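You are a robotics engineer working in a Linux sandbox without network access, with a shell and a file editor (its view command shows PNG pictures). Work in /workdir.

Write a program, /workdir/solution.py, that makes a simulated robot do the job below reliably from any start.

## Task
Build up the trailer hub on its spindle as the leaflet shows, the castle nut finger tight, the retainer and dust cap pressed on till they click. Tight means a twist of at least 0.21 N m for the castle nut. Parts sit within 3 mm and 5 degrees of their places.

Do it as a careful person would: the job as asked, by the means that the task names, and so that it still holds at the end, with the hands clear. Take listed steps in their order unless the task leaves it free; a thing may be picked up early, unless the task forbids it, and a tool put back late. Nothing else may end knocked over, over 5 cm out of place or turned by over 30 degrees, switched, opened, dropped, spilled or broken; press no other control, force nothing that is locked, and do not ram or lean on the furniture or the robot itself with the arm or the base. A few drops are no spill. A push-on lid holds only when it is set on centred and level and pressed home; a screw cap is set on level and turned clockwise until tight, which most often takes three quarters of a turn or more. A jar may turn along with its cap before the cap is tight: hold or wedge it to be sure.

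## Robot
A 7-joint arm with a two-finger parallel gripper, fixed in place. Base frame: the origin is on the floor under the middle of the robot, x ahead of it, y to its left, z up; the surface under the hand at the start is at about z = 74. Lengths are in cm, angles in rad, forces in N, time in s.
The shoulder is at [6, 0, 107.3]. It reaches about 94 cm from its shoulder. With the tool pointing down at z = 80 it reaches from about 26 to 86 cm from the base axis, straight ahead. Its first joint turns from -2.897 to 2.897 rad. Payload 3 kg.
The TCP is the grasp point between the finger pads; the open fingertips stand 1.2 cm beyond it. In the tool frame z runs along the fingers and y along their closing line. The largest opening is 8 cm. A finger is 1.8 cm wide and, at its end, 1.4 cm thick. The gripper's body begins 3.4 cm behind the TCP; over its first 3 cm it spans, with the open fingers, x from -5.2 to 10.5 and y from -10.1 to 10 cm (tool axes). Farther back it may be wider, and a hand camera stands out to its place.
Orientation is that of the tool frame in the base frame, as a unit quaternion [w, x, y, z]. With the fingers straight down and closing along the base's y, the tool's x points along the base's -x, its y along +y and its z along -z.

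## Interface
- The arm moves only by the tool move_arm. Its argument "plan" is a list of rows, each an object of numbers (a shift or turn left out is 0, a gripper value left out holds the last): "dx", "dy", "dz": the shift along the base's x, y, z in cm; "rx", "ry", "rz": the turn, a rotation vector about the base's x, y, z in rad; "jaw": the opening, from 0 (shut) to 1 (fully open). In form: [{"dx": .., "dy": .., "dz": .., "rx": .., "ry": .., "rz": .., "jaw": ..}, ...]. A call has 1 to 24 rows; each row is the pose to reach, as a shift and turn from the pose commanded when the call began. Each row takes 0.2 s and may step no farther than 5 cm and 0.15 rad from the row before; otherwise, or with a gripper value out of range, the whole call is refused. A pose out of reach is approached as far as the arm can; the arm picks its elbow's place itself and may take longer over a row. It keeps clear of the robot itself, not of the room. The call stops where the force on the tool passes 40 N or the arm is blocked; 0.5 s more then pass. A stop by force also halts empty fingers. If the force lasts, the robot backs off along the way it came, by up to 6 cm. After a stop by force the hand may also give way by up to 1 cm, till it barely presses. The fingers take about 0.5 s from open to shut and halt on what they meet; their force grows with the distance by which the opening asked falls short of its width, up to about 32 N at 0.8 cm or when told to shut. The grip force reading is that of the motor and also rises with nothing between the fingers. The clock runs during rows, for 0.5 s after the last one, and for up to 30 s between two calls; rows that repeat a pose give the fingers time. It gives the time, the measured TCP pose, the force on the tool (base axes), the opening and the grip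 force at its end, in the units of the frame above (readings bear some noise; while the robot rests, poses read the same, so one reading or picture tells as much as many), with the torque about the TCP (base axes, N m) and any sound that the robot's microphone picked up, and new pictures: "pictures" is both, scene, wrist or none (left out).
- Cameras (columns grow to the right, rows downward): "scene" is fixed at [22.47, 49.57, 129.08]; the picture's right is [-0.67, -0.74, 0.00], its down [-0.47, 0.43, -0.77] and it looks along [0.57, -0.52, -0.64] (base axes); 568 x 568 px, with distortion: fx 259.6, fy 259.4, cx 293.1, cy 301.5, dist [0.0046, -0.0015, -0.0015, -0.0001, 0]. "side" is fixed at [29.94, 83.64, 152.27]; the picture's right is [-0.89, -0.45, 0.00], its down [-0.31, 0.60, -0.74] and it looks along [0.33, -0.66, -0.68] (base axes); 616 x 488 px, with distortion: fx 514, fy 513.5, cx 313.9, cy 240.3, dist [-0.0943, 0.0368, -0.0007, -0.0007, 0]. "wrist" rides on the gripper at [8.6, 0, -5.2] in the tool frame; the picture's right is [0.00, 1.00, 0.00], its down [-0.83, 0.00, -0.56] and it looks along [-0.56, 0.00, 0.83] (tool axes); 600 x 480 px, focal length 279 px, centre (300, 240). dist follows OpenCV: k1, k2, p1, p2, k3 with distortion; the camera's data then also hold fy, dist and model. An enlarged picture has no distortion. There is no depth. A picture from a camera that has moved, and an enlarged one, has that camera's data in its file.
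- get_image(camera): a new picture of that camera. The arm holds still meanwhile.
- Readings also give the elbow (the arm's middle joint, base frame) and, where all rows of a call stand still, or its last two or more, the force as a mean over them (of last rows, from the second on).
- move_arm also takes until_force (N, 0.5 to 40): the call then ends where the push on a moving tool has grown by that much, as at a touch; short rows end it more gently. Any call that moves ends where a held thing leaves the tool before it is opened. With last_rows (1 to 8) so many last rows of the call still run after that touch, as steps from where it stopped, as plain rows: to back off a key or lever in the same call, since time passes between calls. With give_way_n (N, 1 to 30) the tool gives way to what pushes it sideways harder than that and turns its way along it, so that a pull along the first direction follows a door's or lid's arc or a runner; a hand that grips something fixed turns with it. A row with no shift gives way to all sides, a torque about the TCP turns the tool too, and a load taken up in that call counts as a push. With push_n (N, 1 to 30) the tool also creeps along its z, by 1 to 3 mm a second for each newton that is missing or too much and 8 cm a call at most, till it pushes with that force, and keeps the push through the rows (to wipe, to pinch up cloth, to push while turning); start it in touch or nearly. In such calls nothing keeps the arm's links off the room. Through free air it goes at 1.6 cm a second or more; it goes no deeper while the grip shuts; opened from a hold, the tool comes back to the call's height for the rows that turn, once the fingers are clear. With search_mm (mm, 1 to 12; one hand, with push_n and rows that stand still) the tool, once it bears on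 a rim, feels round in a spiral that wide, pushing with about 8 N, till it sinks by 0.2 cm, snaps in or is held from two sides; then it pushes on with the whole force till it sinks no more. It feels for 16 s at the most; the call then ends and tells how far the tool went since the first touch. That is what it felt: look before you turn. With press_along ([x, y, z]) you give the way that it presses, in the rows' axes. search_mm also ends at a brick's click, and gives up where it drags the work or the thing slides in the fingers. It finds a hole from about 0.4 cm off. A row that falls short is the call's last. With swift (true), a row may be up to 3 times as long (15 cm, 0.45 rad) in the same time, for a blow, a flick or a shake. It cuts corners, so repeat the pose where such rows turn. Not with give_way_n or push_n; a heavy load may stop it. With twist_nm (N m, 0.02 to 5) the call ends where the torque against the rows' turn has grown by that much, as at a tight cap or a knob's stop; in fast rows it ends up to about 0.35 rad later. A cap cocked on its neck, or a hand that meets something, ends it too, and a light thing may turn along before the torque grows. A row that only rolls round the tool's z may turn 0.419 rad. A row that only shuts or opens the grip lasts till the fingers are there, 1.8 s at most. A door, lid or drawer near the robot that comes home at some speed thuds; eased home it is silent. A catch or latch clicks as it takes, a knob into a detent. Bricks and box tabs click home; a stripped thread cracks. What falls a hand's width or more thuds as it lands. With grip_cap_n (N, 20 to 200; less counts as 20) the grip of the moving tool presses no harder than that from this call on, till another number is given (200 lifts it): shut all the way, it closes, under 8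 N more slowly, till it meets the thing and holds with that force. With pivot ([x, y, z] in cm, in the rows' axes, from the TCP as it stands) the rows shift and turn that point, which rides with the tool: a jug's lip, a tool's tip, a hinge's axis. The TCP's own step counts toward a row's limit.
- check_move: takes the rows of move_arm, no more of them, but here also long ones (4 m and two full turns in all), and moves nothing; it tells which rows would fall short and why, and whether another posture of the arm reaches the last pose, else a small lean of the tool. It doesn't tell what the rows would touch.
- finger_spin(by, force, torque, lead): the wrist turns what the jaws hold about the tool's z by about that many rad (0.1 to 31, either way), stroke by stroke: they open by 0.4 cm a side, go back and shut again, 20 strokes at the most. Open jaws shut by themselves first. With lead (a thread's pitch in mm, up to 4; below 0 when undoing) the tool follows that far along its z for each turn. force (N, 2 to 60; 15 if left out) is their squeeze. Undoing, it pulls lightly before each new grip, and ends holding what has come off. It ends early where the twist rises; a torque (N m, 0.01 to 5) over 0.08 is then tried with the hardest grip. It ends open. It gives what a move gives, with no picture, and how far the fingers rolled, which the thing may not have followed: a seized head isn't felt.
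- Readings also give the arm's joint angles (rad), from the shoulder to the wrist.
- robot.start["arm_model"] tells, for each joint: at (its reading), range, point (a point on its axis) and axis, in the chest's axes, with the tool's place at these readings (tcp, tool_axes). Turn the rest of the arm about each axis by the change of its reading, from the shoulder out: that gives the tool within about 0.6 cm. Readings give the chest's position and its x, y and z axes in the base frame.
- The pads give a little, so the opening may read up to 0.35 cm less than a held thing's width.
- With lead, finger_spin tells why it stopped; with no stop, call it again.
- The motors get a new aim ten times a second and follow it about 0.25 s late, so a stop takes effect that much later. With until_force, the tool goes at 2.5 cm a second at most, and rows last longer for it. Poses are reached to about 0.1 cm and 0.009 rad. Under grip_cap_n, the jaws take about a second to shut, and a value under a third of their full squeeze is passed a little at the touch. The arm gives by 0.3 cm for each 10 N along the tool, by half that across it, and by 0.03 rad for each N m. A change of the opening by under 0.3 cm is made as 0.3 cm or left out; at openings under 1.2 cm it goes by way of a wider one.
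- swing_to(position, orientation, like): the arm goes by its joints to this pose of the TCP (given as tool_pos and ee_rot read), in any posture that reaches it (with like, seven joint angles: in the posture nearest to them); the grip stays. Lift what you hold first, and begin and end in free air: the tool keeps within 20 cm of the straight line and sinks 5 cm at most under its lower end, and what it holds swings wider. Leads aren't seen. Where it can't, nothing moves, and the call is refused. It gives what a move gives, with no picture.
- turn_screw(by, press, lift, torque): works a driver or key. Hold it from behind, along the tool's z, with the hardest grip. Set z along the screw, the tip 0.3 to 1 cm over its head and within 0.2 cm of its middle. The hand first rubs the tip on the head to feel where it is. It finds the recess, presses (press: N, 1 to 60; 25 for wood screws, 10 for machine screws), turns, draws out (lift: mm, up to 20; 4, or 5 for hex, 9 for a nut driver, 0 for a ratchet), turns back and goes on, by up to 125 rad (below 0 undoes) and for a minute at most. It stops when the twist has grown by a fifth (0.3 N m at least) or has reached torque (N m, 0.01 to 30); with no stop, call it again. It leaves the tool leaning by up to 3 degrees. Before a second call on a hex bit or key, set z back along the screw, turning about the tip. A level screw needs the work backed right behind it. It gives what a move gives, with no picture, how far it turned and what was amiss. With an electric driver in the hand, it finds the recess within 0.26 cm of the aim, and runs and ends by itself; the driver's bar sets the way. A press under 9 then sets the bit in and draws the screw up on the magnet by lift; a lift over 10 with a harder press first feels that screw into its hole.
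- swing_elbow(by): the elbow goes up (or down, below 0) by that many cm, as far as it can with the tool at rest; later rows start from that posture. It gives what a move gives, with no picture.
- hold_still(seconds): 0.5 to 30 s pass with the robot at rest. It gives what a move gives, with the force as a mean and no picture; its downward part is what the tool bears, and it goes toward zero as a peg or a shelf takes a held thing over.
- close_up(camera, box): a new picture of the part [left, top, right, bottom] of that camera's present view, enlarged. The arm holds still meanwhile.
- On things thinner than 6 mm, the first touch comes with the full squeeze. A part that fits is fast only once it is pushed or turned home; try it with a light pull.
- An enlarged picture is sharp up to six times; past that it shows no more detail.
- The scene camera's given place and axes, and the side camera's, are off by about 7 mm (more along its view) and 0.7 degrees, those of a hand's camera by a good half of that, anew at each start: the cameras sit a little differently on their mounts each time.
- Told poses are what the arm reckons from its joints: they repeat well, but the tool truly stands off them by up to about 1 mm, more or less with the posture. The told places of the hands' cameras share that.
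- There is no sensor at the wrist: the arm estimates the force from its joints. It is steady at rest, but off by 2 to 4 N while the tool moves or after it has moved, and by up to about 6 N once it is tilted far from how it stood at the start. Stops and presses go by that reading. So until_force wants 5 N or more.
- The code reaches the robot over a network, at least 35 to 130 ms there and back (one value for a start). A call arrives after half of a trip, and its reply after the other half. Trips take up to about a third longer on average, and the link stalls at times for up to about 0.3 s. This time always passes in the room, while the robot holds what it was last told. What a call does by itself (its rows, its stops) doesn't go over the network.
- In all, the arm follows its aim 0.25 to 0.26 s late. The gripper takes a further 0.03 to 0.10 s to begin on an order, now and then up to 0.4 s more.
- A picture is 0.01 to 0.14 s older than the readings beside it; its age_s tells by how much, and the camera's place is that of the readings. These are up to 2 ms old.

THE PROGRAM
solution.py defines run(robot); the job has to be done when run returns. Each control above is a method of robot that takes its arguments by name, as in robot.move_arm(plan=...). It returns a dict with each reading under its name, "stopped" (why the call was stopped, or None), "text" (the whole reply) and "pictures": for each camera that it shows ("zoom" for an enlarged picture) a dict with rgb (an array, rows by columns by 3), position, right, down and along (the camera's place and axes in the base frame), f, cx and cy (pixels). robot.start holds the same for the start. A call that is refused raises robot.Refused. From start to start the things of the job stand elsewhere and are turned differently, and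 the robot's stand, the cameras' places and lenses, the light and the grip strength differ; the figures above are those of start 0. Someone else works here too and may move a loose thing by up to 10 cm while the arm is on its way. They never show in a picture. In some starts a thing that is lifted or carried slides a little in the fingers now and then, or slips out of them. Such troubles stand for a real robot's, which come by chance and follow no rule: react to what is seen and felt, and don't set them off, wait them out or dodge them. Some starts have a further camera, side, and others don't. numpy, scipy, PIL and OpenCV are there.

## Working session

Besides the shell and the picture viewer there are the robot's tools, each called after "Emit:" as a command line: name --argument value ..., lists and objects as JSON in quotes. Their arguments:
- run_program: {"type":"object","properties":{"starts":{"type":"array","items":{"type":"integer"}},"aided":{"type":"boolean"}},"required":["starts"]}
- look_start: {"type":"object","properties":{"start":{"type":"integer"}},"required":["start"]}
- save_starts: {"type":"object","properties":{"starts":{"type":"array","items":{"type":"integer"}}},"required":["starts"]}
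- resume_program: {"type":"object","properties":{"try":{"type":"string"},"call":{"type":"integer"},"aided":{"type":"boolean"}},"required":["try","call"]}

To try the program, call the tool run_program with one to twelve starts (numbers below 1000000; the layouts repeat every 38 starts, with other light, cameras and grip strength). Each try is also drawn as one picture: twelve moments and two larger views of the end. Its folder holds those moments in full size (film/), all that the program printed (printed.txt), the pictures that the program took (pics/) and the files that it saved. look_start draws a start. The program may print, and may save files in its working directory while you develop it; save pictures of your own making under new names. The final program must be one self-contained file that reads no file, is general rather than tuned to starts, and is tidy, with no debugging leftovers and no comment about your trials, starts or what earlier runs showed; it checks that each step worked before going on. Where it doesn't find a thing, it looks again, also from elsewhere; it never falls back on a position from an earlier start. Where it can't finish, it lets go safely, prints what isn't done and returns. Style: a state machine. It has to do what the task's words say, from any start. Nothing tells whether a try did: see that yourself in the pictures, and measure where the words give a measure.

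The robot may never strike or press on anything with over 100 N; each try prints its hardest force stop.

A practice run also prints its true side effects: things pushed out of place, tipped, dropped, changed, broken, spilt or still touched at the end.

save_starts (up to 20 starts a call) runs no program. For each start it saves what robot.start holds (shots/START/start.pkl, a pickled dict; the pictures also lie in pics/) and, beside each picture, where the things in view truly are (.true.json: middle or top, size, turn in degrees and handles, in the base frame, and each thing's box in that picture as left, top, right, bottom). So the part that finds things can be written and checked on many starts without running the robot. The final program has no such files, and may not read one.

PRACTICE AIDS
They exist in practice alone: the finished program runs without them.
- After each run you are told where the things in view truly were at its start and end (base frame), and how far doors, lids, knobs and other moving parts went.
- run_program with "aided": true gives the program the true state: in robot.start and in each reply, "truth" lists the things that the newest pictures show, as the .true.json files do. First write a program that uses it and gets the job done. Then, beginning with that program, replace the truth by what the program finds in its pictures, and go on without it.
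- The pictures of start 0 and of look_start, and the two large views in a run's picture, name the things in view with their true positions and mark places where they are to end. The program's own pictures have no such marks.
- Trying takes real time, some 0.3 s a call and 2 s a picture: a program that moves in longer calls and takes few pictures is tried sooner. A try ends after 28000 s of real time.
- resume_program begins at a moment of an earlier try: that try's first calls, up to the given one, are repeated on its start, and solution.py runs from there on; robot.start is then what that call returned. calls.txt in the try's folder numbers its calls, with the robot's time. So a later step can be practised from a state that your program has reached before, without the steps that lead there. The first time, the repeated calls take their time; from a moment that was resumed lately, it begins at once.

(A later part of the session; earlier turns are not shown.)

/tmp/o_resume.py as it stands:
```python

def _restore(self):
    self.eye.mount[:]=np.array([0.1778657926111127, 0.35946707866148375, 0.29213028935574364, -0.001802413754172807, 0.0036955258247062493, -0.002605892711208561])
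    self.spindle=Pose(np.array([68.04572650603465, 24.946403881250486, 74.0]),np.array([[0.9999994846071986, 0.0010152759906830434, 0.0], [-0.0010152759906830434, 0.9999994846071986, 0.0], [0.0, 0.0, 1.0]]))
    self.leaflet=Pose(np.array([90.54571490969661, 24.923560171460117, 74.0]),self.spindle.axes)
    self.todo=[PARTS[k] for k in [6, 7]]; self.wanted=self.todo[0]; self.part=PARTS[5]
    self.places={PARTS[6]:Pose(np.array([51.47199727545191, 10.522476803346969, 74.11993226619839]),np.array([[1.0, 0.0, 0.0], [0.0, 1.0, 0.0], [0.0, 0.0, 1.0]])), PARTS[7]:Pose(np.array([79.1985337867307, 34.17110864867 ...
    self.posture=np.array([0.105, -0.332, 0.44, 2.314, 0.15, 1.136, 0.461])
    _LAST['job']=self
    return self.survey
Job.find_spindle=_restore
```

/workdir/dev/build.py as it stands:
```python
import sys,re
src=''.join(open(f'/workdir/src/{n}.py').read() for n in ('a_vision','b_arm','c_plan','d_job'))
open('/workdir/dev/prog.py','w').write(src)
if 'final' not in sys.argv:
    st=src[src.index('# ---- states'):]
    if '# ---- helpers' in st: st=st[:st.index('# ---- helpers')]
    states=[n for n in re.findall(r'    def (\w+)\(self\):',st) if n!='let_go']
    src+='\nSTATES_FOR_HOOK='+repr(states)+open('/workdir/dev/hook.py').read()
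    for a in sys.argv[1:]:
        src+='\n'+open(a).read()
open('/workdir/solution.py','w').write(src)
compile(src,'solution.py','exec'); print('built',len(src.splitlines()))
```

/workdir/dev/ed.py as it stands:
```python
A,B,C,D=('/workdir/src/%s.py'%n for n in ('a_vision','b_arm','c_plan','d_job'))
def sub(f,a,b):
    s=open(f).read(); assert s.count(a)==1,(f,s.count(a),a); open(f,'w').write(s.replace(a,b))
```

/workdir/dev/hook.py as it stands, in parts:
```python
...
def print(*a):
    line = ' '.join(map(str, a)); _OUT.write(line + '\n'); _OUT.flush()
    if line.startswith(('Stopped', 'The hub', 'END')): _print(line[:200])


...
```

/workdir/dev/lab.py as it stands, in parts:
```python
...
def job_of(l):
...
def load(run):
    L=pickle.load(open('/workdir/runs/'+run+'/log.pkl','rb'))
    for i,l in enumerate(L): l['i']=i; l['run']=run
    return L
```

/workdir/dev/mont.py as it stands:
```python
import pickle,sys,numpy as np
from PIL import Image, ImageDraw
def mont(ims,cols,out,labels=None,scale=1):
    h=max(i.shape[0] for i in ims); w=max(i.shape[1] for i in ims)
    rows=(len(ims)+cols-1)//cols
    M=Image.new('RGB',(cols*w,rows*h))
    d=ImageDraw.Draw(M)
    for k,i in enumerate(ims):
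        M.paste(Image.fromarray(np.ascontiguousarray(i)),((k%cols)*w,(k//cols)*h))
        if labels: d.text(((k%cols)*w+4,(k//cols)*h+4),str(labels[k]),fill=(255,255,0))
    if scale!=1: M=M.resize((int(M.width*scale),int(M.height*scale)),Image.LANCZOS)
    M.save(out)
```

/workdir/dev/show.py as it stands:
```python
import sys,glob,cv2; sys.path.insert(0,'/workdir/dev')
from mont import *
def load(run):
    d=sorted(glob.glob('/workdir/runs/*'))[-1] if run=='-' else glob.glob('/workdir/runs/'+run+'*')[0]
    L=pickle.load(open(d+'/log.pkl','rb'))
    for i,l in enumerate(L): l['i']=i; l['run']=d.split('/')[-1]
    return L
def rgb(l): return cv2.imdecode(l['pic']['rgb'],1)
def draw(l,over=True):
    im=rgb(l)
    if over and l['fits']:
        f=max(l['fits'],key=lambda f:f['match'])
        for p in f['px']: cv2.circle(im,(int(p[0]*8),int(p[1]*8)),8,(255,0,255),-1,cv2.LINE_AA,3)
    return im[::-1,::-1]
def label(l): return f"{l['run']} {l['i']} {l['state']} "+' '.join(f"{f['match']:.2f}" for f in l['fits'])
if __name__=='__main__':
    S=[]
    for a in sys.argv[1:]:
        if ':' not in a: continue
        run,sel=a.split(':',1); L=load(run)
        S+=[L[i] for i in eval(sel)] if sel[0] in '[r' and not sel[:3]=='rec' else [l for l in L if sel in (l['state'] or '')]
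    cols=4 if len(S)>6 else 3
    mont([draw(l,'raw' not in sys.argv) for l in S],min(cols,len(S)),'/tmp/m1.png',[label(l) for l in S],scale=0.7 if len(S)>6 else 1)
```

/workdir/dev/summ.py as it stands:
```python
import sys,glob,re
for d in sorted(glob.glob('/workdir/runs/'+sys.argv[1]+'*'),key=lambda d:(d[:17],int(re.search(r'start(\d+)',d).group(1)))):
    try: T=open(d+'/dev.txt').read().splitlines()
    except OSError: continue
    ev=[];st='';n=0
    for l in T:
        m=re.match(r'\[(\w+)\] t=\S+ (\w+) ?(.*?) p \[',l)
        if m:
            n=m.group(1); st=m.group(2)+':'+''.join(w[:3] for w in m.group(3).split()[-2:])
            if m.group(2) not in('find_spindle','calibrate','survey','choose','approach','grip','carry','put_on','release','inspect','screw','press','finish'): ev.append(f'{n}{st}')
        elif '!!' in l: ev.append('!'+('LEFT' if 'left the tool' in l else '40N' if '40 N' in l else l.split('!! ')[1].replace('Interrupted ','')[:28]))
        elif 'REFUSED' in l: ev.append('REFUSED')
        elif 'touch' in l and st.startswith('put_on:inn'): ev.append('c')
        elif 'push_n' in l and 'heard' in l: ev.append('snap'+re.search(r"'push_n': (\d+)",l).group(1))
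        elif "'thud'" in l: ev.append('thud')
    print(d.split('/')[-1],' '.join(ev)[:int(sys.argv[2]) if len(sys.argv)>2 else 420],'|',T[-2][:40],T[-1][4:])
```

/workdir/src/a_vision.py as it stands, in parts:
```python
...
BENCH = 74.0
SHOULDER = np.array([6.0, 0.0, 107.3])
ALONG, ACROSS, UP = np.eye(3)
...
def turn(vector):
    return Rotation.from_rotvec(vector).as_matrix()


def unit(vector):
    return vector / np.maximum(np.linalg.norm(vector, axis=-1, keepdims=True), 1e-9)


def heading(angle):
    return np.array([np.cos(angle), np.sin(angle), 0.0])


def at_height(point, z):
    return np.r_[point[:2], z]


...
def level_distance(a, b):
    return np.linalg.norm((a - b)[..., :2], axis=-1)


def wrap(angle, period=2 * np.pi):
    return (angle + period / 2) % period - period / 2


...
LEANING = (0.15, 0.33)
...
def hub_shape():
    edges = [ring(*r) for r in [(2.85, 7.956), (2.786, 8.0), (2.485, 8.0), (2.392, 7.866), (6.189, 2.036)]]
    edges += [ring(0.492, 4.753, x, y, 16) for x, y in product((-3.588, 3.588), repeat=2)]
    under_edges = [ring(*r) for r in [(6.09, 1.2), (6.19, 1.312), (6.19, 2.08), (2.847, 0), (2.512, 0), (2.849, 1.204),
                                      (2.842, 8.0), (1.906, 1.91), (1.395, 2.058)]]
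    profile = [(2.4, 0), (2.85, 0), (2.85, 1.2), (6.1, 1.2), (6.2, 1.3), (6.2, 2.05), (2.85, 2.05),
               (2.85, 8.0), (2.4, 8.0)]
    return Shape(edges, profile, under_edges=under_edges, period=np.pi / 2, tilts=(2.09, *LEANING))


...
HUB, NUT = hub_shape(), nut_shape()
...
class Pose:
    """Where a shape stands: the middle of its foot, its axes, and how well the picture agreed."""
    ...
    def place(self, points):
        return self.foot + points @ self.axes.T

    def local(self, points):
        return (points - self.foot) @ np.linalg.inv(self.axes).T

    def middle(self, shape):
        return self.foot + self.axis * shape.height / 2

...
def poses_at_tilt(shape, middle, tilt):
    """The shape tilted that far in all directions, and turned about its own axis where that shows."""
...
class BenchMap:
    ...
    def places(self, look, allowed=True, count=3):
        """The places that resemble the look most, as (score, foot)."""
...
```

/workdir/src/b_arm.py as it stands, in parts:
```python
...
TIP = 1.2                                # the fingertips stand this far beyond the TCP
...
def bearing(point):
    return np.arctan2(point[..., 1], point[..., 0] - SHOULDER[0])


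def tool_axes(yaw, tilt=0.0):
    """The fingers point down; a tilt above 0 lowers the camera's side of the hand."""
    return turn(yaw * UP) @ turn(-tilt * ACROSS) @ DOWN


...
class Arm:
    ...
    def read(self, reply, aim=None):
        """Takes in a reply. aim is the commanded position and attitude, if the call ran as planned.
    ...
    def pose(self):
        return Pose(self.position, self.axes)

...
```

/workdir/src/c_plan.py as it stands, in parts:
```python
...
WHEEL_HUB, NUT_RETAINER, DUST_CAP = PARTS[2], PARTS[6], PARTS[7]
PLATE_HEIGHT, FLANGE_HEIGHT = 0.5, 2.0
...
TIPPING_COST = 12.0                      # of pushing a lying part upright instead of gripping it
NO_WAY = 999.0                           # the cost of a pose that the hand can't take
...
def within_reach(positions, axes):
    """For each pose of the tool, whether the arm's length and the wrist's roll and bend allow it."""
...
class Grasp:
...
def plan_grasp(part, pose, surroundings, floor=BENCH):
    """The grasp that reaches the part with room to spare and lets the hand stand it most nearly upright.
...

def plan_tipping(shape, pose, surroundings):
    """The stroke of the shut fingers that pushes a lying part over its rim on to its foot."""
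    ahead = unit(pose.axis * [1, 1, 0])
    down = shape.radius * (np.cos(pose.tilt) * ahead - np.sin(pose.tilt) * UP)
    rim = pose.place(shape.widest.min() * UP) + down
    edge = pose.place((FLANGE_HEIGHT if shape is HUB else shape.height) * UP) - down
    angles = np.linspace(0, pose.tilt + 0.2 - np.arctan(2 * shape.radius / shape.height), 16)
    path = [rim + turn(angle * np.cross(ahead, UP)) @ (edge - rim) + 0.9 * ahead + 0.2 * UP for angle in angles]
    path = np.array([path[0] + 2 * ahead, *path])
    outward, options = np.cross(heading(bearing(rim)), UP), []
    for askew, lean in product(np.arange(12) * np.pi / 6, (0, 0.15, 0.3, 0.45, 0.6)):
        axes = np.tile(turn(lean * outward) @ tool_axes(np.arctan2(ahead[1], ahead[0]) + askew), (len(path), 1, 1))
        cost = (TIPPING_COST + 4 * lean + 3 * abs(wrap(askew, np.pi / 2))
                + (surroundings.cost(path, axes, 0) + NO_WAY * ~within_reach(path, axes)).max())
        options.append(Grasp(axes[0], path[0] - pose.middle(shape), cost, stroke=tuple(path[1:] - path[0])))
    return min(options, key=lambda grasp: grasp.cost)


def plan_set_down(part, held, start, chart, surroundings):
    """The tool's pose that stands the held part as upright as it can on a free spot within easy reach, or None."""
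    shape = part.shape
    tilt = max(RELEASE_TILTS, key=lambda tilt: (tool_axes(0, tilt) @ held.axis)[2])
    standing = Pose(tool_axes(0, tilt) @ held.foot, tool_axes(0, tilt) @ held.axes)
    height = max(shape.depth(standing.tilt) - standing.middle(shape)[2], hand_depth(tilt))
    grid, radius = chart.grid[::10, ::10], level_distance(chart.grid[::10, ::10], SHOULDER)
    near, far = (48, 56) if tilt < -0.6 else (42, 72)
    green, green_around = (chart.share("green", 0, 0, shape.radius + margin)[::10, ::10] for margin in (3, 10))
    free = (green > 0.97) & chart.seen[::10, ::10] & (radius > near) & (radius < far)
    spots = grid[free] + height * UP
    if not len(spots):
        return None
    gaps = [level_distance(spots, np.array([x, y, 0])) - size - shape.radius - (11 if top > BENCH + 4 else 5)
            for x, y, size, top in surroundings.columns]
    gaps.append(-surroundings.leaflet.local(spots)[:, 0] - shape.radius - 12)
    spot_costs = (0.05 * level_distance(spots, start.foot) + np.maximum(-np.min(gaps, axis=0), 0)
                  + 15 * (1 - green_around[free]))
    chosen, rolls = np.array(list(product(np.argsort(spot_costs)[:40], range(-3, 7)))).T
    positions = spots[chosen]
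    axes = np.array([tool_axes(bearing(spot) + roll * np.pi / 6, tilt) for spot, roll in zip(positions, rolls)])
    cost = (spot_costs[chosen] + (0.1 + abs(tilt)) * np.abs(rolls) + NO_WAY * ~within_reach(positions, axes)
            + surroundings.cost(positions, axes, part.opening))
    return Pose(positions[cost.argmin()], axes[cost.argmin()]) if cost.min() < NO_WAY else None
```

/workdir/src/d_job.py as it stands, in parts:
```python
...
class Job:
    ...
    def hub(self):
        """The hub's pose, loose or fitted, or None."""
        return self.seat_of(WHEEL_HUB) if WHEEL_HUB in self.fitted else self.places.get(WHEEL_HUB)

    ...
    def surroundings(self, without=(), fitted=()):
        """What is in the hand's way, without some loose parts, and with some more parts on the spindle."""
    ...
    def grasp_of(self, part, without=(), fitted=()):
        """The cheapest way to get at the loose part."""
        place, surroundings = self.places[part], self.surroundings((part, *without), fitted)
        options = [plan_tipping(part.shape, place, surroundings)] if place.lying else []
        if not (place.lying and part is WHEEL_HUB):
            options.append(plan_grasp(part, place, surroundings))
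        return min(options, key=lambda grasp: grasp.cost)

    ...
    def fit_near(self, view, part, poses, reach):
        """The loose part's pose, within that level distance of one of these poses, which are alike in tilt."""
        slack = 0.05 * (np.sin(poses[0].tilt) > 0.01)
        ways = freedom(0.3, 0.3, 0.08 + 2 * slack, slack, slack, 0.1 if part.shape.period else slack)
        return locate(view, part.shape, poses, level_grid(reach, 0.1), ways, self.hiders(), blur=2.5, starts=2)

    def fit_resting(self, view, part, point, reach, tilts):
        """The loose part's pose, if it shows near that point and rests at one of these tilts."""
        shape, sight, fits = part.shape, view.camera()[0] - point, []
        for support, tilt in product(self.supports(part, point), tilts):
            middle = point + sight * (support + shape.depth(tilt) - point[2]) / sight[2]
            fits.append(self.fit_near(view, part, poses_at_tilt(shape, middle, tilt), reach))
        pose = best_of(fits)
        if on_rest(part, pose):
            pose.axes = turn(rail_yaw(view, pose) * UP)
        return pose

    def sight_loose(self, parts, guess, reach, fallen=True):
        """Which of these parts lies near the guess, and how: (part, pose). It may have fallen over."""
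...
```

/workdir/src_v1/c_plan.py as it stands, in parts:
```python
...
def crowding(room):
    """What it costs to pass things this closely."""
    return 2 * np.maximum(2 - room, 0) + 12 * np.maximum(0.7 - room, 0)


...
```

```bash
cd /workdir; python dev/summ.py 089 420 | cut -c1-440; sed -n '/^\[1[12][0-9]\]/,$p' runs/089_start133/dev.txt | cut -c1-150 | head -70
```

```text
089_start128 c c 96set_down:casnut 117set_down:nutret 138set_down:whehub !LEFT 184recover:outbea snap20 REFUSED snap30 | The hub is built up. t 603.0 calls 318 pictures 80 cpu 62
089_start129 84set_down:nutret 178set_down:casnut snap20 snap20 | The hub is built up. t 530.7 calls 264 pictures 67 cpu 40
089_start130 c 85set_down:nutret 107set_down:whehub snap30 snap20 | The hub is built up. t 516.8 calls 267 pictures 68 cpu 41
089_start131 !the fingers missed the part 36recover:gresea 77set_down:innbea thud !LEFT 196recover:casnut snap30 !LEFT 263recover:duscap 281set_down:duscap 306set_down:duscap 347set_down:duscap snap10 | The hub is built up. t 832.8 calls 382 pictures 112 cpu 249
089_start132 c 93set_down:casnut 115set_down:nutret snap20 snap20 | The hub is built up. t 566.3 calls 266 pictures 73 cpu 139
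089_start133 83set_down:casnut 105set_down:duscap thud !LEFT 128recover:whehub 178hunt:whehub |     fallen[105] HUB [60.66 -9.34 74.97]  t 652.7 calls 207 pictures 106 cpu 1512
089_start152 84set_down:spiwas 176set_down:casnut snap30 snap30 | The hub is built up. t 518.9 calls 265 pictures 67 cpu 41
089_start153 c snap30 snap10 | The hub is built up. t 438.5 calls 221 pictures 59 cpu 33
089_start154 92set_down:casnut 114set_down:whehub snap30 snap20 | The hub is built up. t 536.7 calls 270 pictures 69 cpu 49
089_start155 83set_down:duscap 104set_down:casnut !the pose is out of reach 113recover:casnut snap30 snap30 | The hub is built up. t 512.6 calls 266 pictures 65 cpu 35
089_start156 39set_down:gresea c 110set_down:casnut snap20 snap20 | The hub is built up. t 526.3 calls 264 pictures 67 cpu 42
089_start157 !the part isn't there 33recover:gresea 71set_down:whehub 92set_down:innbea thud !LEFT 95recover:innbea c c thud !LEFT 234recover:nutret snap30 snap30 | The hub is built up. t 552.8 calls 291 pictures 76 cpu 43
[112] t=163.6 survey dust cap p [ 44.98 -14.74  79.27] op 7.04
    fit[35] CAP [ 45.62 -15.08  74.14] tilt 0.0 m 0.98 
[116] t=167.3 choose dust cap p [ 38.98  -0.07 110.01] op 7.04
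[116] t=167.3 approach wheel hub p [ 38.98  -0.07 110.01] op 7.04
    fit[36] HUB [72.33 18.37 73.97] tilt 0.0 m 0.92 
    grasp roll 0.31 tilt -0.00 shift [0.  0.  2.3] cost 0.1 direct True
[120] t=174.4 grip wheel hub p [72.19 18.38 87.26] op 7.72
    fit[37] HUB [72.33 18.36 73.97] tilt 0.0 m 0.97 
[126] t=184.4 carry wheel hub p [72.35 18.33 82.24] op 5.7 held [ 0.05 -0.01  6.32] [-0.  0. -1.]
      128 move_arm {} p [67.03, 8.1, 96.43] F [2.1, 2.8, 0.2] op 0.0 {'row 3: the held thing left the tool', 'heard': 'thud'}
   !! Interrupted stopped in row 3: the held thing left the tool; the commanded pose is now the measured one
[128] t=187.2 recover wheel hub p [67.03  8.1  96.43] op 0.0 held [ 0.05 -0.01  6.32] [-0.  0. -1.]
[129] t=188.4 survey wheel hub p [67.02  8.07 96.42] op 7.96
    fit[39] HUB [65.03 33.49 74.  ] tilt 0.0 m 0.08 
    fit[40] HUB [84.22 13.96 74.01] tilt 0.0 m 0.10 
    fit[41] HUB [ 85.16 -11.56  74.01] tilt 0.0 m 0.06 
    fit[42] HUB [64.92 33.58 73.99] tilt 0.0 m 0.07 
    fallen[42] HUB [70.08 39.05 80.38] tilt 119.2 m 0.22 
    fit[43] HUB [84.43 14.04 74.02] tilt 0.0 m 0.14 
    fallen[43] HUB [86.76 17.01 80.53] tilt 121.0 m 0.16 
    fit[44] HUB [ 85.71 -11.61  73.99] tilt 0.0 m 0.06 
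    fallen[44] HUB [ 84.14 -12.39  74.89] tilt 20.4 m 0.21 
    fit[46] HUB [62.22 32.51 73.99] tilt 0.0 m 0.06 
    fit[47] HUB [81.58 16.45 74.01] tilt 0.0 m 0.09 
    fit[48] HUB [ 85.05 -13.8   74.  ] tilt 0.0 m 0.07 
    fit[49] HUB [62.22 32.48 73.99] tilt 0.0 m 0.07 
    fallen[49] HUB [61.57 30.3  80.48] tilt 118.9 m 0.16 
    fit[50] HUB [81.57 15.95 73.99] tilt 0.0 m 0.13 
    fallen[50] HUB [89.13 18.74 80.65] tilt 123.1 m 0.24 
    fit[51] HUB [ 82.33 -13.41  73.99] tilt 0.0 m 0.08 
    fallen[51] HUB [ 85.55 -11.39  74.51] tilt 8.5 m 0.18 
    fit[53] HUB [64.4  30.43 74.  ] tilt 0.0 m 0.08 
    fit[54] HUB [84.84 15.32 74.02] tilt 0.0 m 0.08 
    fit[55] HUB [ 84.67 -12.93  74.  ] tilt 0.0 m 0.07 
    fit[56] CAP [70.69 -6.39 74.01] tilt 0.0 m 0.06 
    fit[57] HUB [64.21 30.38 74.01] tilt 0.0 m 0.08 
    fallen[57] HUB [61.81 29.88 74.26] tilt 4.0 m 0.34 
    fallen[57] HUB [68.02 32.83 79.01] tilt 67.8 m 0.35 
    fit[58] HUB [84.86 15.32 74.  ] tilt 0.0 m 0.07 
    fallen[58] HUB [79.07 14.93 74.85] tilt 19.5 m 0.13 
    fit[59] HUB [ 84.68 -13.06  74.01] tilt 0.0 m 0.08 
    fallen[59] HUB [ 83.51 -10.88  74.9 ] tilt 18.3 m 0.16 
    fit[61] HUB [ 83.1  -13.33  74.01] tilt 0.0 m 0.15 
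    fit[62] HUB [83.51 15.86 74.01] tilt 0.0 m 0.10 
    fit[63] HUB [84.32 -7.74 73.99] tilt 0.0 m 0.13 
    fit[64] HUB [ 83.11 -13.34  74.01] tilt 0.0 m 0.22 
    fallen[64] HUB [ 85.54 -12.33  74.41] tilt 9.3 m 0.22 
    fit[65] HUB [83.73 16.04 73.99] tilt 0.0 m 0.09 
    fallen[65] HUB [89.01 15.36 80.44] tilt 120.6 m 0.12 
    fit[66] HUB [84.35 -7.74 73.98] tilt 0.0 m 0.10 
    fallen[66] HUB [89.22 -6.56 80.43] tilt 120.4 m 0.19 
    fit[68] HUB [66.19 31.75 74.  ] tilt 0.0 m 0.05 
    fit[69] HUB [61.37 30.16 74.1 ] tilt 0.0 m 0.49 
    fit[70] HUB [18.98 47.61 74.  ] tilt 0.0 m 0.05 
    fit[71] HUB [66.18 31.67 74.01] tilt 0.0 m 0.07 
    fallen[71] HUB [67.66 31.34 80.55] tilt 121.0 m 0.24 
    fit[72] HUB [61.33 30.15 74.12] tilt 0.0 m 0.48 
    fallen[72] HUB [60.48 30.52 74.2 ] tilt 7.2 m 0.32 
    fallen[72] HUB [63.87 30.6  80.49] tilt 107.0 m 0.29 
    fit[73] HUB [18.86 48.63 74.01] tilt 0.0 m 0.06 
    fallen[73] HUB [22.48 47.55 80.36] tilt 118.0 m 0.07 
    fit[75] HUB [65.39 34.67 74.  ] tilt 0.0 m 0.05 
    fit[76] HUB [60.99 29.63 74.17] tilt 0.0 m 0.49 
    fit[77] HUB [ 19.13 -42.77  74.01] tilt 0.0 m 0.04 
    fit[78] HUB [65.37 34.67 74.  ] tilt 0.0 m 0.06 
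    fallen[78] HUB [67.34 38.45 80.4 ] tilt 119.4 m 0.15 
    fit[79] HUB [61.2  29.88 74.01] tilt 0.0 m 0.52 
    fallen[79] HUB [60.28 28.31 74.44] tilt 8.1 m 0.26 
    fallen[79] HUB [62.29 31.03 80.46] tilt 107.4 m 0.25 
    fit[80] HUB [ 19.14 -42.99  74.  ] tilt 0.0 m 0.06 
```

```bash
cd /workdir && python dev/show.py "089_start133:[38,57,69,76]" raw && echo ok; python - <<'EOF'
import cv2
im=cv2.imread('/tmp/m1.png'); print(im.shape)
EOF
```

```text
ok
(960, 1800, 3)
```

View /tmp/m1.png

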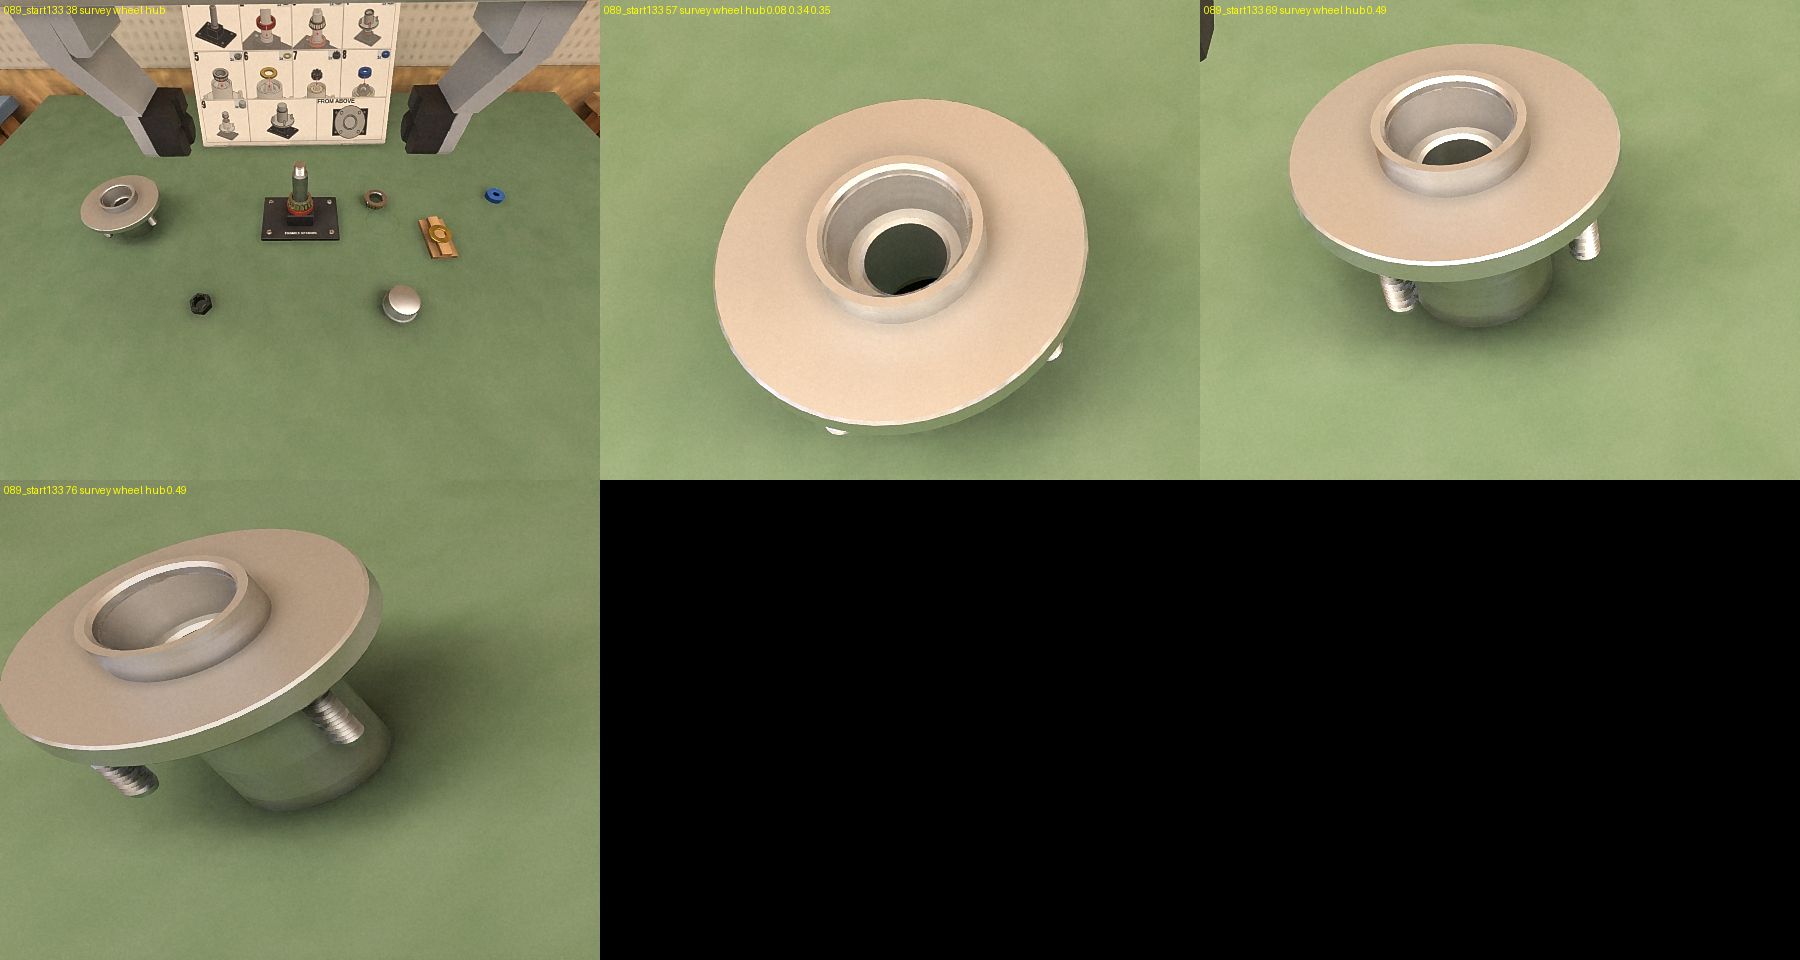

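```bash
cd /workdir && grep -n "limit" -B4 -A3 runs/089_start154/dev.txt | cut -c1-200; echo; grep -n "limit" -B5 -A3 runs/089_start131/dev.txt | cut -c1-200; echo; grep -n "out of reach" -B8 -A4 runs/089_start155/dev.txt | cut -c1-200; grep -n "force stop\|40 N" runs/089_start154/calls.txt | head -3
```

```text
24-    fit[18] SEAL [55.07 32.15 73.97] tilt 0.0 m 0.87 
25-    grasp roll -0.00 tilt -0.00 shift [0.  0.  0.9] cost 0.0 direct True
26-[31] t=43.3 grip grease seal p [55.03 32.13 82.45] op 6.59
27-    fit[19] SEAL [55.08 32.18 73.95] tilt 0.0 m 0.91 
28:      36 move_arm {} p [55.14, 32.21, 75.46] F [2.9, -0.6, 1.6] op 3.56 {'row 1: the force on the tool passed its limit at 40 N (the readings 
29-[38] t=52.7 carry grease seal p [55.13 32.21 77.38] op 3.56 held [0.06 0.   1.51] [ 0. -0. -1.]
30-    fit[20] SEAL [67.92 30.02 90.55] tilt 0.3 m 0.95 
31-[41] t=55.8 put_on grease seal p [67.97 30.04 92.11] op 3.56 held [0.06 0.01 1.56] [ 0.  0. -1.]

60-[90] t=129.8 approach inner bearing p [ 38.91  35.07 110.01] op 6.73
61-    fit[34] NARROW_END_UP [40.52 42.19 74.02] tilt 0.0 m 0.88 
62-    grasp roll 0.79 tilt -0.00 shift [0.   0.   0.25] cost 0.2 direct True
63-[94] t=138.8 grip inner bearing p [40.4  42.25 82.12] op 6.44
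64-    fit[35] NARROW_END_UP [40.52 42.18 73.99] tilt 0.0 m 0.96 
65:      99 move_arm {} p [40.54, 42.25, 75.2] F [-0.6, 1.1, 0.8] op 4.49 {'row 1: the force on the tool passed its limit at 40 N (the readings 
66-[101] t=148.5 carry inner bearing p [40.51 42.26 77.21] op 4.26 held [ 0.07 -0.    1.2 ] [-0.  0. -1.]
67-    fit[36] NARROW_END_UP [62.84 34.99 90.81] tilt 0.3 m 0.94 
68-[104] t=152.8 put_on inner bearing p [62.88 35.02 92.07] op 4.26 held [ 0.05 -0.    1.26] [-0.  0. -1.]

60-[94] t=133.7 approach castle nut p [ 41.64  27.63 110.01] op 7.0
61-    fit[32] NUT [80.2  47.16 73.96] tilt 0.0 m 0.92 
62-    grasp roll 0.38 tilt 0.58 shift [-0.47 -0.65  0.91] cost 17.5 direct False
63-[98] t=140.9 grip castle nut p [79.64 46.55 82.78] op 4.88
64-    fit[33] NUT [80.17 47.13 73.95] tilt 0.0 m 0.94 
65-[104] t=150.7 set_down castle nut p [79.71 46.46 77.71] op 3.1 held [0.35 0.   1.93] [-0.55 -0.   -0.84]
66-      108 move_arm {'until_force': 6} p [52.52, 18.88, 75.85] F [-0.4, 1.4, 0.1] op 2.81 {"row 15: touch; the commanded pose now lies on the row's line, as far
67-[111] t=163.9 survey castle nut p [51.13 18.4  78.51] op 5.21
68:      113 move_arm {} p [51.14, 18.45, 93.17] F [0.9, 0.4, 1.4] op 5.21 {'out of reach, approached as far as the arm can': "row 1 (row 1: the 
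69:   !! Interrupted the pose is out of reach
70-[113] t=167.6 recover castle nut p [51.14 18.45 93.17] op 5.21
71-[118] t=174.2 survey castle nut p [ 28.47  39.26 111.51] op 5.21
72-    fit[35] NUT [53.11 19.2  74.02] tilt 0.0 m 0.89 
73-[121] t=176.4 choose castle nut p [ 41.74  27.58 109.99] op 5.21
```

```bash
cd /workdir && cat > /tmp/e1.py <<'EOF'
import sys; sys.path.insert(0,'/workdir/dev')
from ed import *
sub(A,"tilts=(2.09, *LEANING))","tilts=(np.pi, 2.09, *LEANING))")
sub(D,'''            fits.append(self.fit_near(view, part, poses_at_tilt(shape, middle, tilt), reach))
''','''            parallax = 5.0 * (shape is HUB and tilt == np.pi)    # upside down, its flange is that much higher
            fits.append(self.fit_near(view, part, poses_at_tilt(shape, middle, tilt), reach + parallax))
''')
s=open(C).read()
i=s.index('def plan_tipping'); j=s.index('def plan_set_down')
s=s[:i]+'''def plan_stroke(path, yaw, askews, middle, surroundings):
    """The cheapest way to run the shut fingers along the path, with the tool turned off that yaw by one of askews."""
    outward, options = np.cross(heading(bearing(middle)), UP), []
    for askew, lean in product(askews, (0, 0.15, 0.3, 0.45, 0.6)):
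        axes = np.tile(turn(lean * outward) @ tool_axes(yaw + askew), (len(path), 1, 1))
        cost = (TIPPING_COST + 4 * lean + 3 * abs(wrap(askew, np.pi / 2))
                + (surroundings.cost(path, axes, 0) + NO_WAY * ~within_reach(path, axes)).max())
        options.append(Grasp(axes[0], path[0] - middle, cost, stroke=tuple(path[1:] - path[0])))
    return min(options, key=lambda grasp: grasp.cost)


def swung(point, pivot, ahead, angles):
    """The point's way as a thing tips ahead over the pivot."""
    return np.array([pivot + turn(angle * np.cross(UP, ahead)) @ (point - pivot) for angle in angles])


def plan_tipping(shape, pose, surroundings):
    """The stroke that pushes a lying part over its rim on to its foot."""
    back = unit(pose.axis * [1, 1, 0])
    down = shape.radius * (np.cos(pose.tilt) * back - np.sin(pose.tilt) * UP)
    rim = pose.place(shape.widest.min() * UP) + down
    edge = pose.place((FLANGE_HEIGHT if shape is HUB else shape.height) * UP) - down
    angles = np.linspace(0, pose.tilt + 0.2 - np.arctan(2 * shape.radius / shape.height), 16)
    path = swung(edge, rim, -back, angles) + 0.9 * back + 0.2 * UP
    return plan_stroke(np.array([path[0] + 2 * back, *path]), np.arctan2(back[1], back[0]), np.arange(12) * np.pi / 6,
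                       pose.middle(shape), surroundings)


def plan_toppling(pose, surroundings):
    """The stroke that presses down the flange of a hub that stands upside down, till it lies on its side.
    It needs room ahead, to be tipped on to its foot from there."""
    end, options = pose.place(HUB.height * UP), []
    for yaw in np.arange(24) * np.pi / 12:
        ahead = heading(yaw)
        path = swung(pose.place(1.2 * UP) + 4.6 * ahead, end + 2.85 * ahead, ahead, np.linspace(-0.1, 0.75, 12))
        path = np.vstack([path, path[-1] + np.outer(np.arange(0.6, 6, 0.6), ahead)]) + 0.9 * ahead + TIP * UP
        grasp = plan_stroke(path + np.outer(np.arange(len(path)) == 0, UP), yaw + np.pi, [0], pose.middle(HUB), surroundings)
        way = end + np.outer([5, 10, 16], ahead)
        grasp.cost += (np.maximum(HUB.radius + 4 - surroundings.gaps(way), 0).sum()
                       + np.maximum(np.abs(level_distance(way[-1], SHOULDER) - 58) - 8, 0))
        options.append(grasp)
    return min(options, key=lambda grasp: grasp.cost)


'''+s[j:]
open(C,'w').write(s)
EOF
grep -n "class Surroundings" -A32 src/c_plan.py | head -5; python dev/show.py "089_start133:[45,52]" raw
```

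```text
117:class Surroundings:
118-    columns: list                        # the things on the bench, as upright cylinders
119-    leaflet: Pose
120-    failed: list                         # poses of the tool that came to nothing
121-
```

```bash
cd /workdir && python - <<'EOF'
s=open('/tmp/e1.py').read()
i=s.index("        path = swung(pose.place(1.2"); j=s.index("        options.append(grasp)\n    return min(options, key=lambda grasp: grasp.cost)\n\n\n'''+s[j:]")
s=s[:i]+'''        arc = swung(pose.place(1.2 * UP) + 5.0 * ahead, end + 2.85 * ahead, ahead, np.linspace(0, 0.75, 12))
        path = np.vstack([arc[0] + UP, arc, arc[-1] + np.outer(np.arange(0.6, 6, 0.6), ahead)]) + 0.9 * ahead + TIP * UP
        grasp = plan_stroke(path, yaw + np.pi, [0], pose.middle(HUB), surroundings)
        way = end + np.outer([5, 10, 16], ahead)
        out_of_reach = max(abs(level_distance(way[-1], SHOULDER) - 56) - 8, 0)
        grasp.cost += surroundings.crowding(way, HUB.radius).mean() + out_of_reach
'''+s[j:]
s+='''
sub(C,"""    def cost(self, positions, axes, opening):""",\'\'\'    def crowding(self, spots, radius):
        """For each spot on the bench, how much room the hand would lack round a thing of that radius."""
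        gaps = [level_distance(spots, np.array([x, y, 0])) - size - (11 if top > BENCH + 4 else 5)
                for x, y, size, top in self.columns]
        gaps.append(-self.leaflet.local(spots)[:, 0] - 12)
        return np.maximum(radius - np.min(gaps, axis=0), 0)

    def cost(self, positions, axes, opening):\'\'\')
sub(C,"""    gaps = [level_distance(spots, np.array([x, y, 0])) - size - shape.radius - (11 if top > BENCH + 4 else 5)
            for x, y, size, top in surroundings.columns]
    gaps.append(-surroundings.leaflet.local(spots)[:, 0] - shape.radius - 12)
    spot_costs = (0.05 * level_distance(spots, start.foot) + np.maximum(-np.min(gaps, axis=0), 0)
""","""    spot_costs = (0.05 * level_distance(spots, start.foot) + surroundings.crowding(spots, shape.radius)
""")
sub(D,"""        options = [plan_tipping(part.shape, place, surroundings)] if place.lying else []
        if not (place.lying and part is WHEEL_HUB):
            options.append(plan_grasp(part, place, surroundings))
        return min(options, key=lambda grasp: grasp.cost)
""","""        if part is WHEEL_HUB and place.tilt > 1.0:
            return plan_tipping(HUB, place, surroundings) if place.lying else plan_toppling(place, surroundings)
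        options = [plan_tipping(part.shape, place, surroundings)] if place.lying else []
        return min([*options, plan_grasp(part, place, surroundings)], key=lambda grasp: grasp.cost)
""")
sub(D,"""        self.wanted = WHEEL_HUB if self.hub and self.hub.lying else self.todo[0]
        if self.wanted is WHEEL_HUB and not self.hub.lying:
""","""        hub_fallen = bool(self.hub) and self.hub.tilt > 1.0
        self.wanted = WHEEL_HUB if hub_fallen else self.todo[0]
        if self.wanted is WHEEL_HUB and not hub_fallen:
""")
sub(D,"""Pushes a part that lies on its side back on to its foot.""","""Pushes a part that has fallen over, so that it tips toward its foot.""")
'''
open('/tmp/e1.py','w').write(s)
EOF
python /tmp/e1.py && python dev/build.py && cat > /tmp/t7.py <<'EOF'
import sys; sys.path.insert(0,'/workdir/dev')
from lab import *
L=load('089_start133')
for i in (42,49,57,71,72,79)[int(sys.argv[1])::2]:
    l=L[i]; j,v=job_of(l); t0=time.time(); g=Pose(at_height(l['fits'][0]['foot'],BENCH))
    part,p=j.sight_loose([WHEEL_HUB],g,2.0)
    print(i,g.foot,'m %.2f tilt %.0f'%(p.match,np.degrees(p.tilt)),p.middle(HUB),'t %.0f'%(time.time()-t0),flush=True)
    if p.match>0.6:
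        j.places[WHEEL_HUB]=p; t0=time.time(); gr=j.grasp_of(WHEEL_HUB); print('   ',gr.cost,gr.shift,gr.stroke[-1],gr.axes[:,2],len(gr.stroke),'t %.1f'%(time.time()-t0))
EOF
(python /tmp/t7.py 0 & python /tmp/t7.py 1; wait)
```

```text
built 1673
42 [64.92 33.58 74.  ] m 0.95 tilt 180 [61.43 30.09 77.99] t 28
49 [62.22 32.48 74.  ] m 0.91 tilt 180 [61.4  30.03 78.  ] t 33
    12.0 [-4.17  4.17  5.  ] [-7.11  7.11 -4.29] [ 0.  0. -1.] 22 t 0.9
57 [64.21 30.38 74.  ] m 0.94 tilt 180 [61.5  30.15 78.01] t 29
    12.0 [-4.17  4.17  5.  ] [-7.11  7.11 -4.29] [ 0.  0. -1.] 22 t 0.9
71 [66.18 31.67 74.  ] m 0.95 tilt 180 [61.45 30.18 78.02] t 27
    12.0 [-4.17  4.17  5.  ] [-7.11  7.11 -4.29] [ 0.  0. -1.] 22 t 0.6
72 [61.33 30.15 74.  ] m 0.95 tilt 180 [61.49 30.19 77.99] t 26
    12.0 [-4.17  4.17  5.  ] [-7.11  7.11 -4.29] [ 0.  0. -1.] 22 t 0.7
    12.0 [-4.17  4.17  5.  ] [-7.11  7.11 -4.29] [ 0.  0. -1.] 22 t 0.8
79 [61.2  29.88 74.  ] m 0.94 tilt 180 [61.3  29.99 77.92] t 24
    12.0 [-4.17  4.17  5.  ] [-7.11  7.11 -4.29] [ 0.  0. -1.] 22 t 0.5
```

```bash
cd /workdir && ls && wc -l src/*.py && awk 'length>120' src/*.py | head && cat dev/resume.py && cat dev/build.py
```

```text
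dev
fallback_v2.py
pics
runs
shots
solution.py
src
src_v1
src_v2
src_v3
src_v4
start0
  482 src/a_vision.py
  187 src/b_arm.py
  277 src/c_plan.py
  603 src/d_job.py
 1549 total
"""resume.py RUN CALL STATE [extra overrides]: dev build that restores the job's knowledge as at that call."""
import sys,pickle,subprocess,numpy as np
run,call,state=sys.argv[1],int(sys.argv[2]),sys.argv[3]
L=pickle.load(open(f'/workdir/runs/{run}/log.pkl','rb'))
off=sum(1 for _ in open(f'/workdir/runs/{run}/calls.txt'))-max(x['n'] for x in L); off=int(__import__('os').environ.get('OFF',0))
e=next((e for e in L if e['n']>=call-off),L[-1])
A=lambda x:'np.array(%r)'%np.asarray(x).tolist()
src=f'''
def _restore(self):
    self.eye.mount[:]={A(e['mount'])}
    self.spindle=Pose({A(e['spindle'][0])},{A(e['spindle'][1])})
    self.leaflet=Pose({A(e['leaflet'])},self.spindle.axes)
    self.todo=[PARTS[k] for k in {e['todo']}]; self.wanted=self.todo[0]; self.part=PARTS[{e['part']}]
    self.places={{{', '.join(f'PARTS[{k}]:Pose({A(f)},{A(a)})' for k,(f,a) in e['places'].items())}}}
    self.posture=np.array({next(x for x in L if (x['state'] or '').startswith('survey'))['joints']['joint angles']})
    _LAST['job']=self
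    return self.{state}
Job.find_spindle=_restore
'''
open('/tmp/o_resume.py','w').write(src)
subprocess.run(['python','/workdir/dev/build.py','/tmp/o_resume.py',*sys.argv[4:]])
import sys,re
src=''.join(open(f'/workdir/src/{n}.py').read() for n in ('a_vision','b_arm','c_plan','d_job'))
open('/workdir/dev/prog.py','w').write(src)
if 'final' not in sys.argv:
    st=src[src.index('# ---- states'):]
    if '# ---- helpers' in st: st=st[:st.index('# ---- helpers')]
    states=[n for n in re.findall(r'    def (\w+)\(self\):',st) if n!='let_go']
    src+='\nSTATES_FOR_HOOK='+repr(states)+open('/workdir/dev/hook.py').read()
    for a in sys.argv[1:]:
        src+='\n'+open(a).read()
open('/workdir/solution.py','w').write(src)
compile(src,'solution.py','exec'); print('built',len(src.splitlines()))
```

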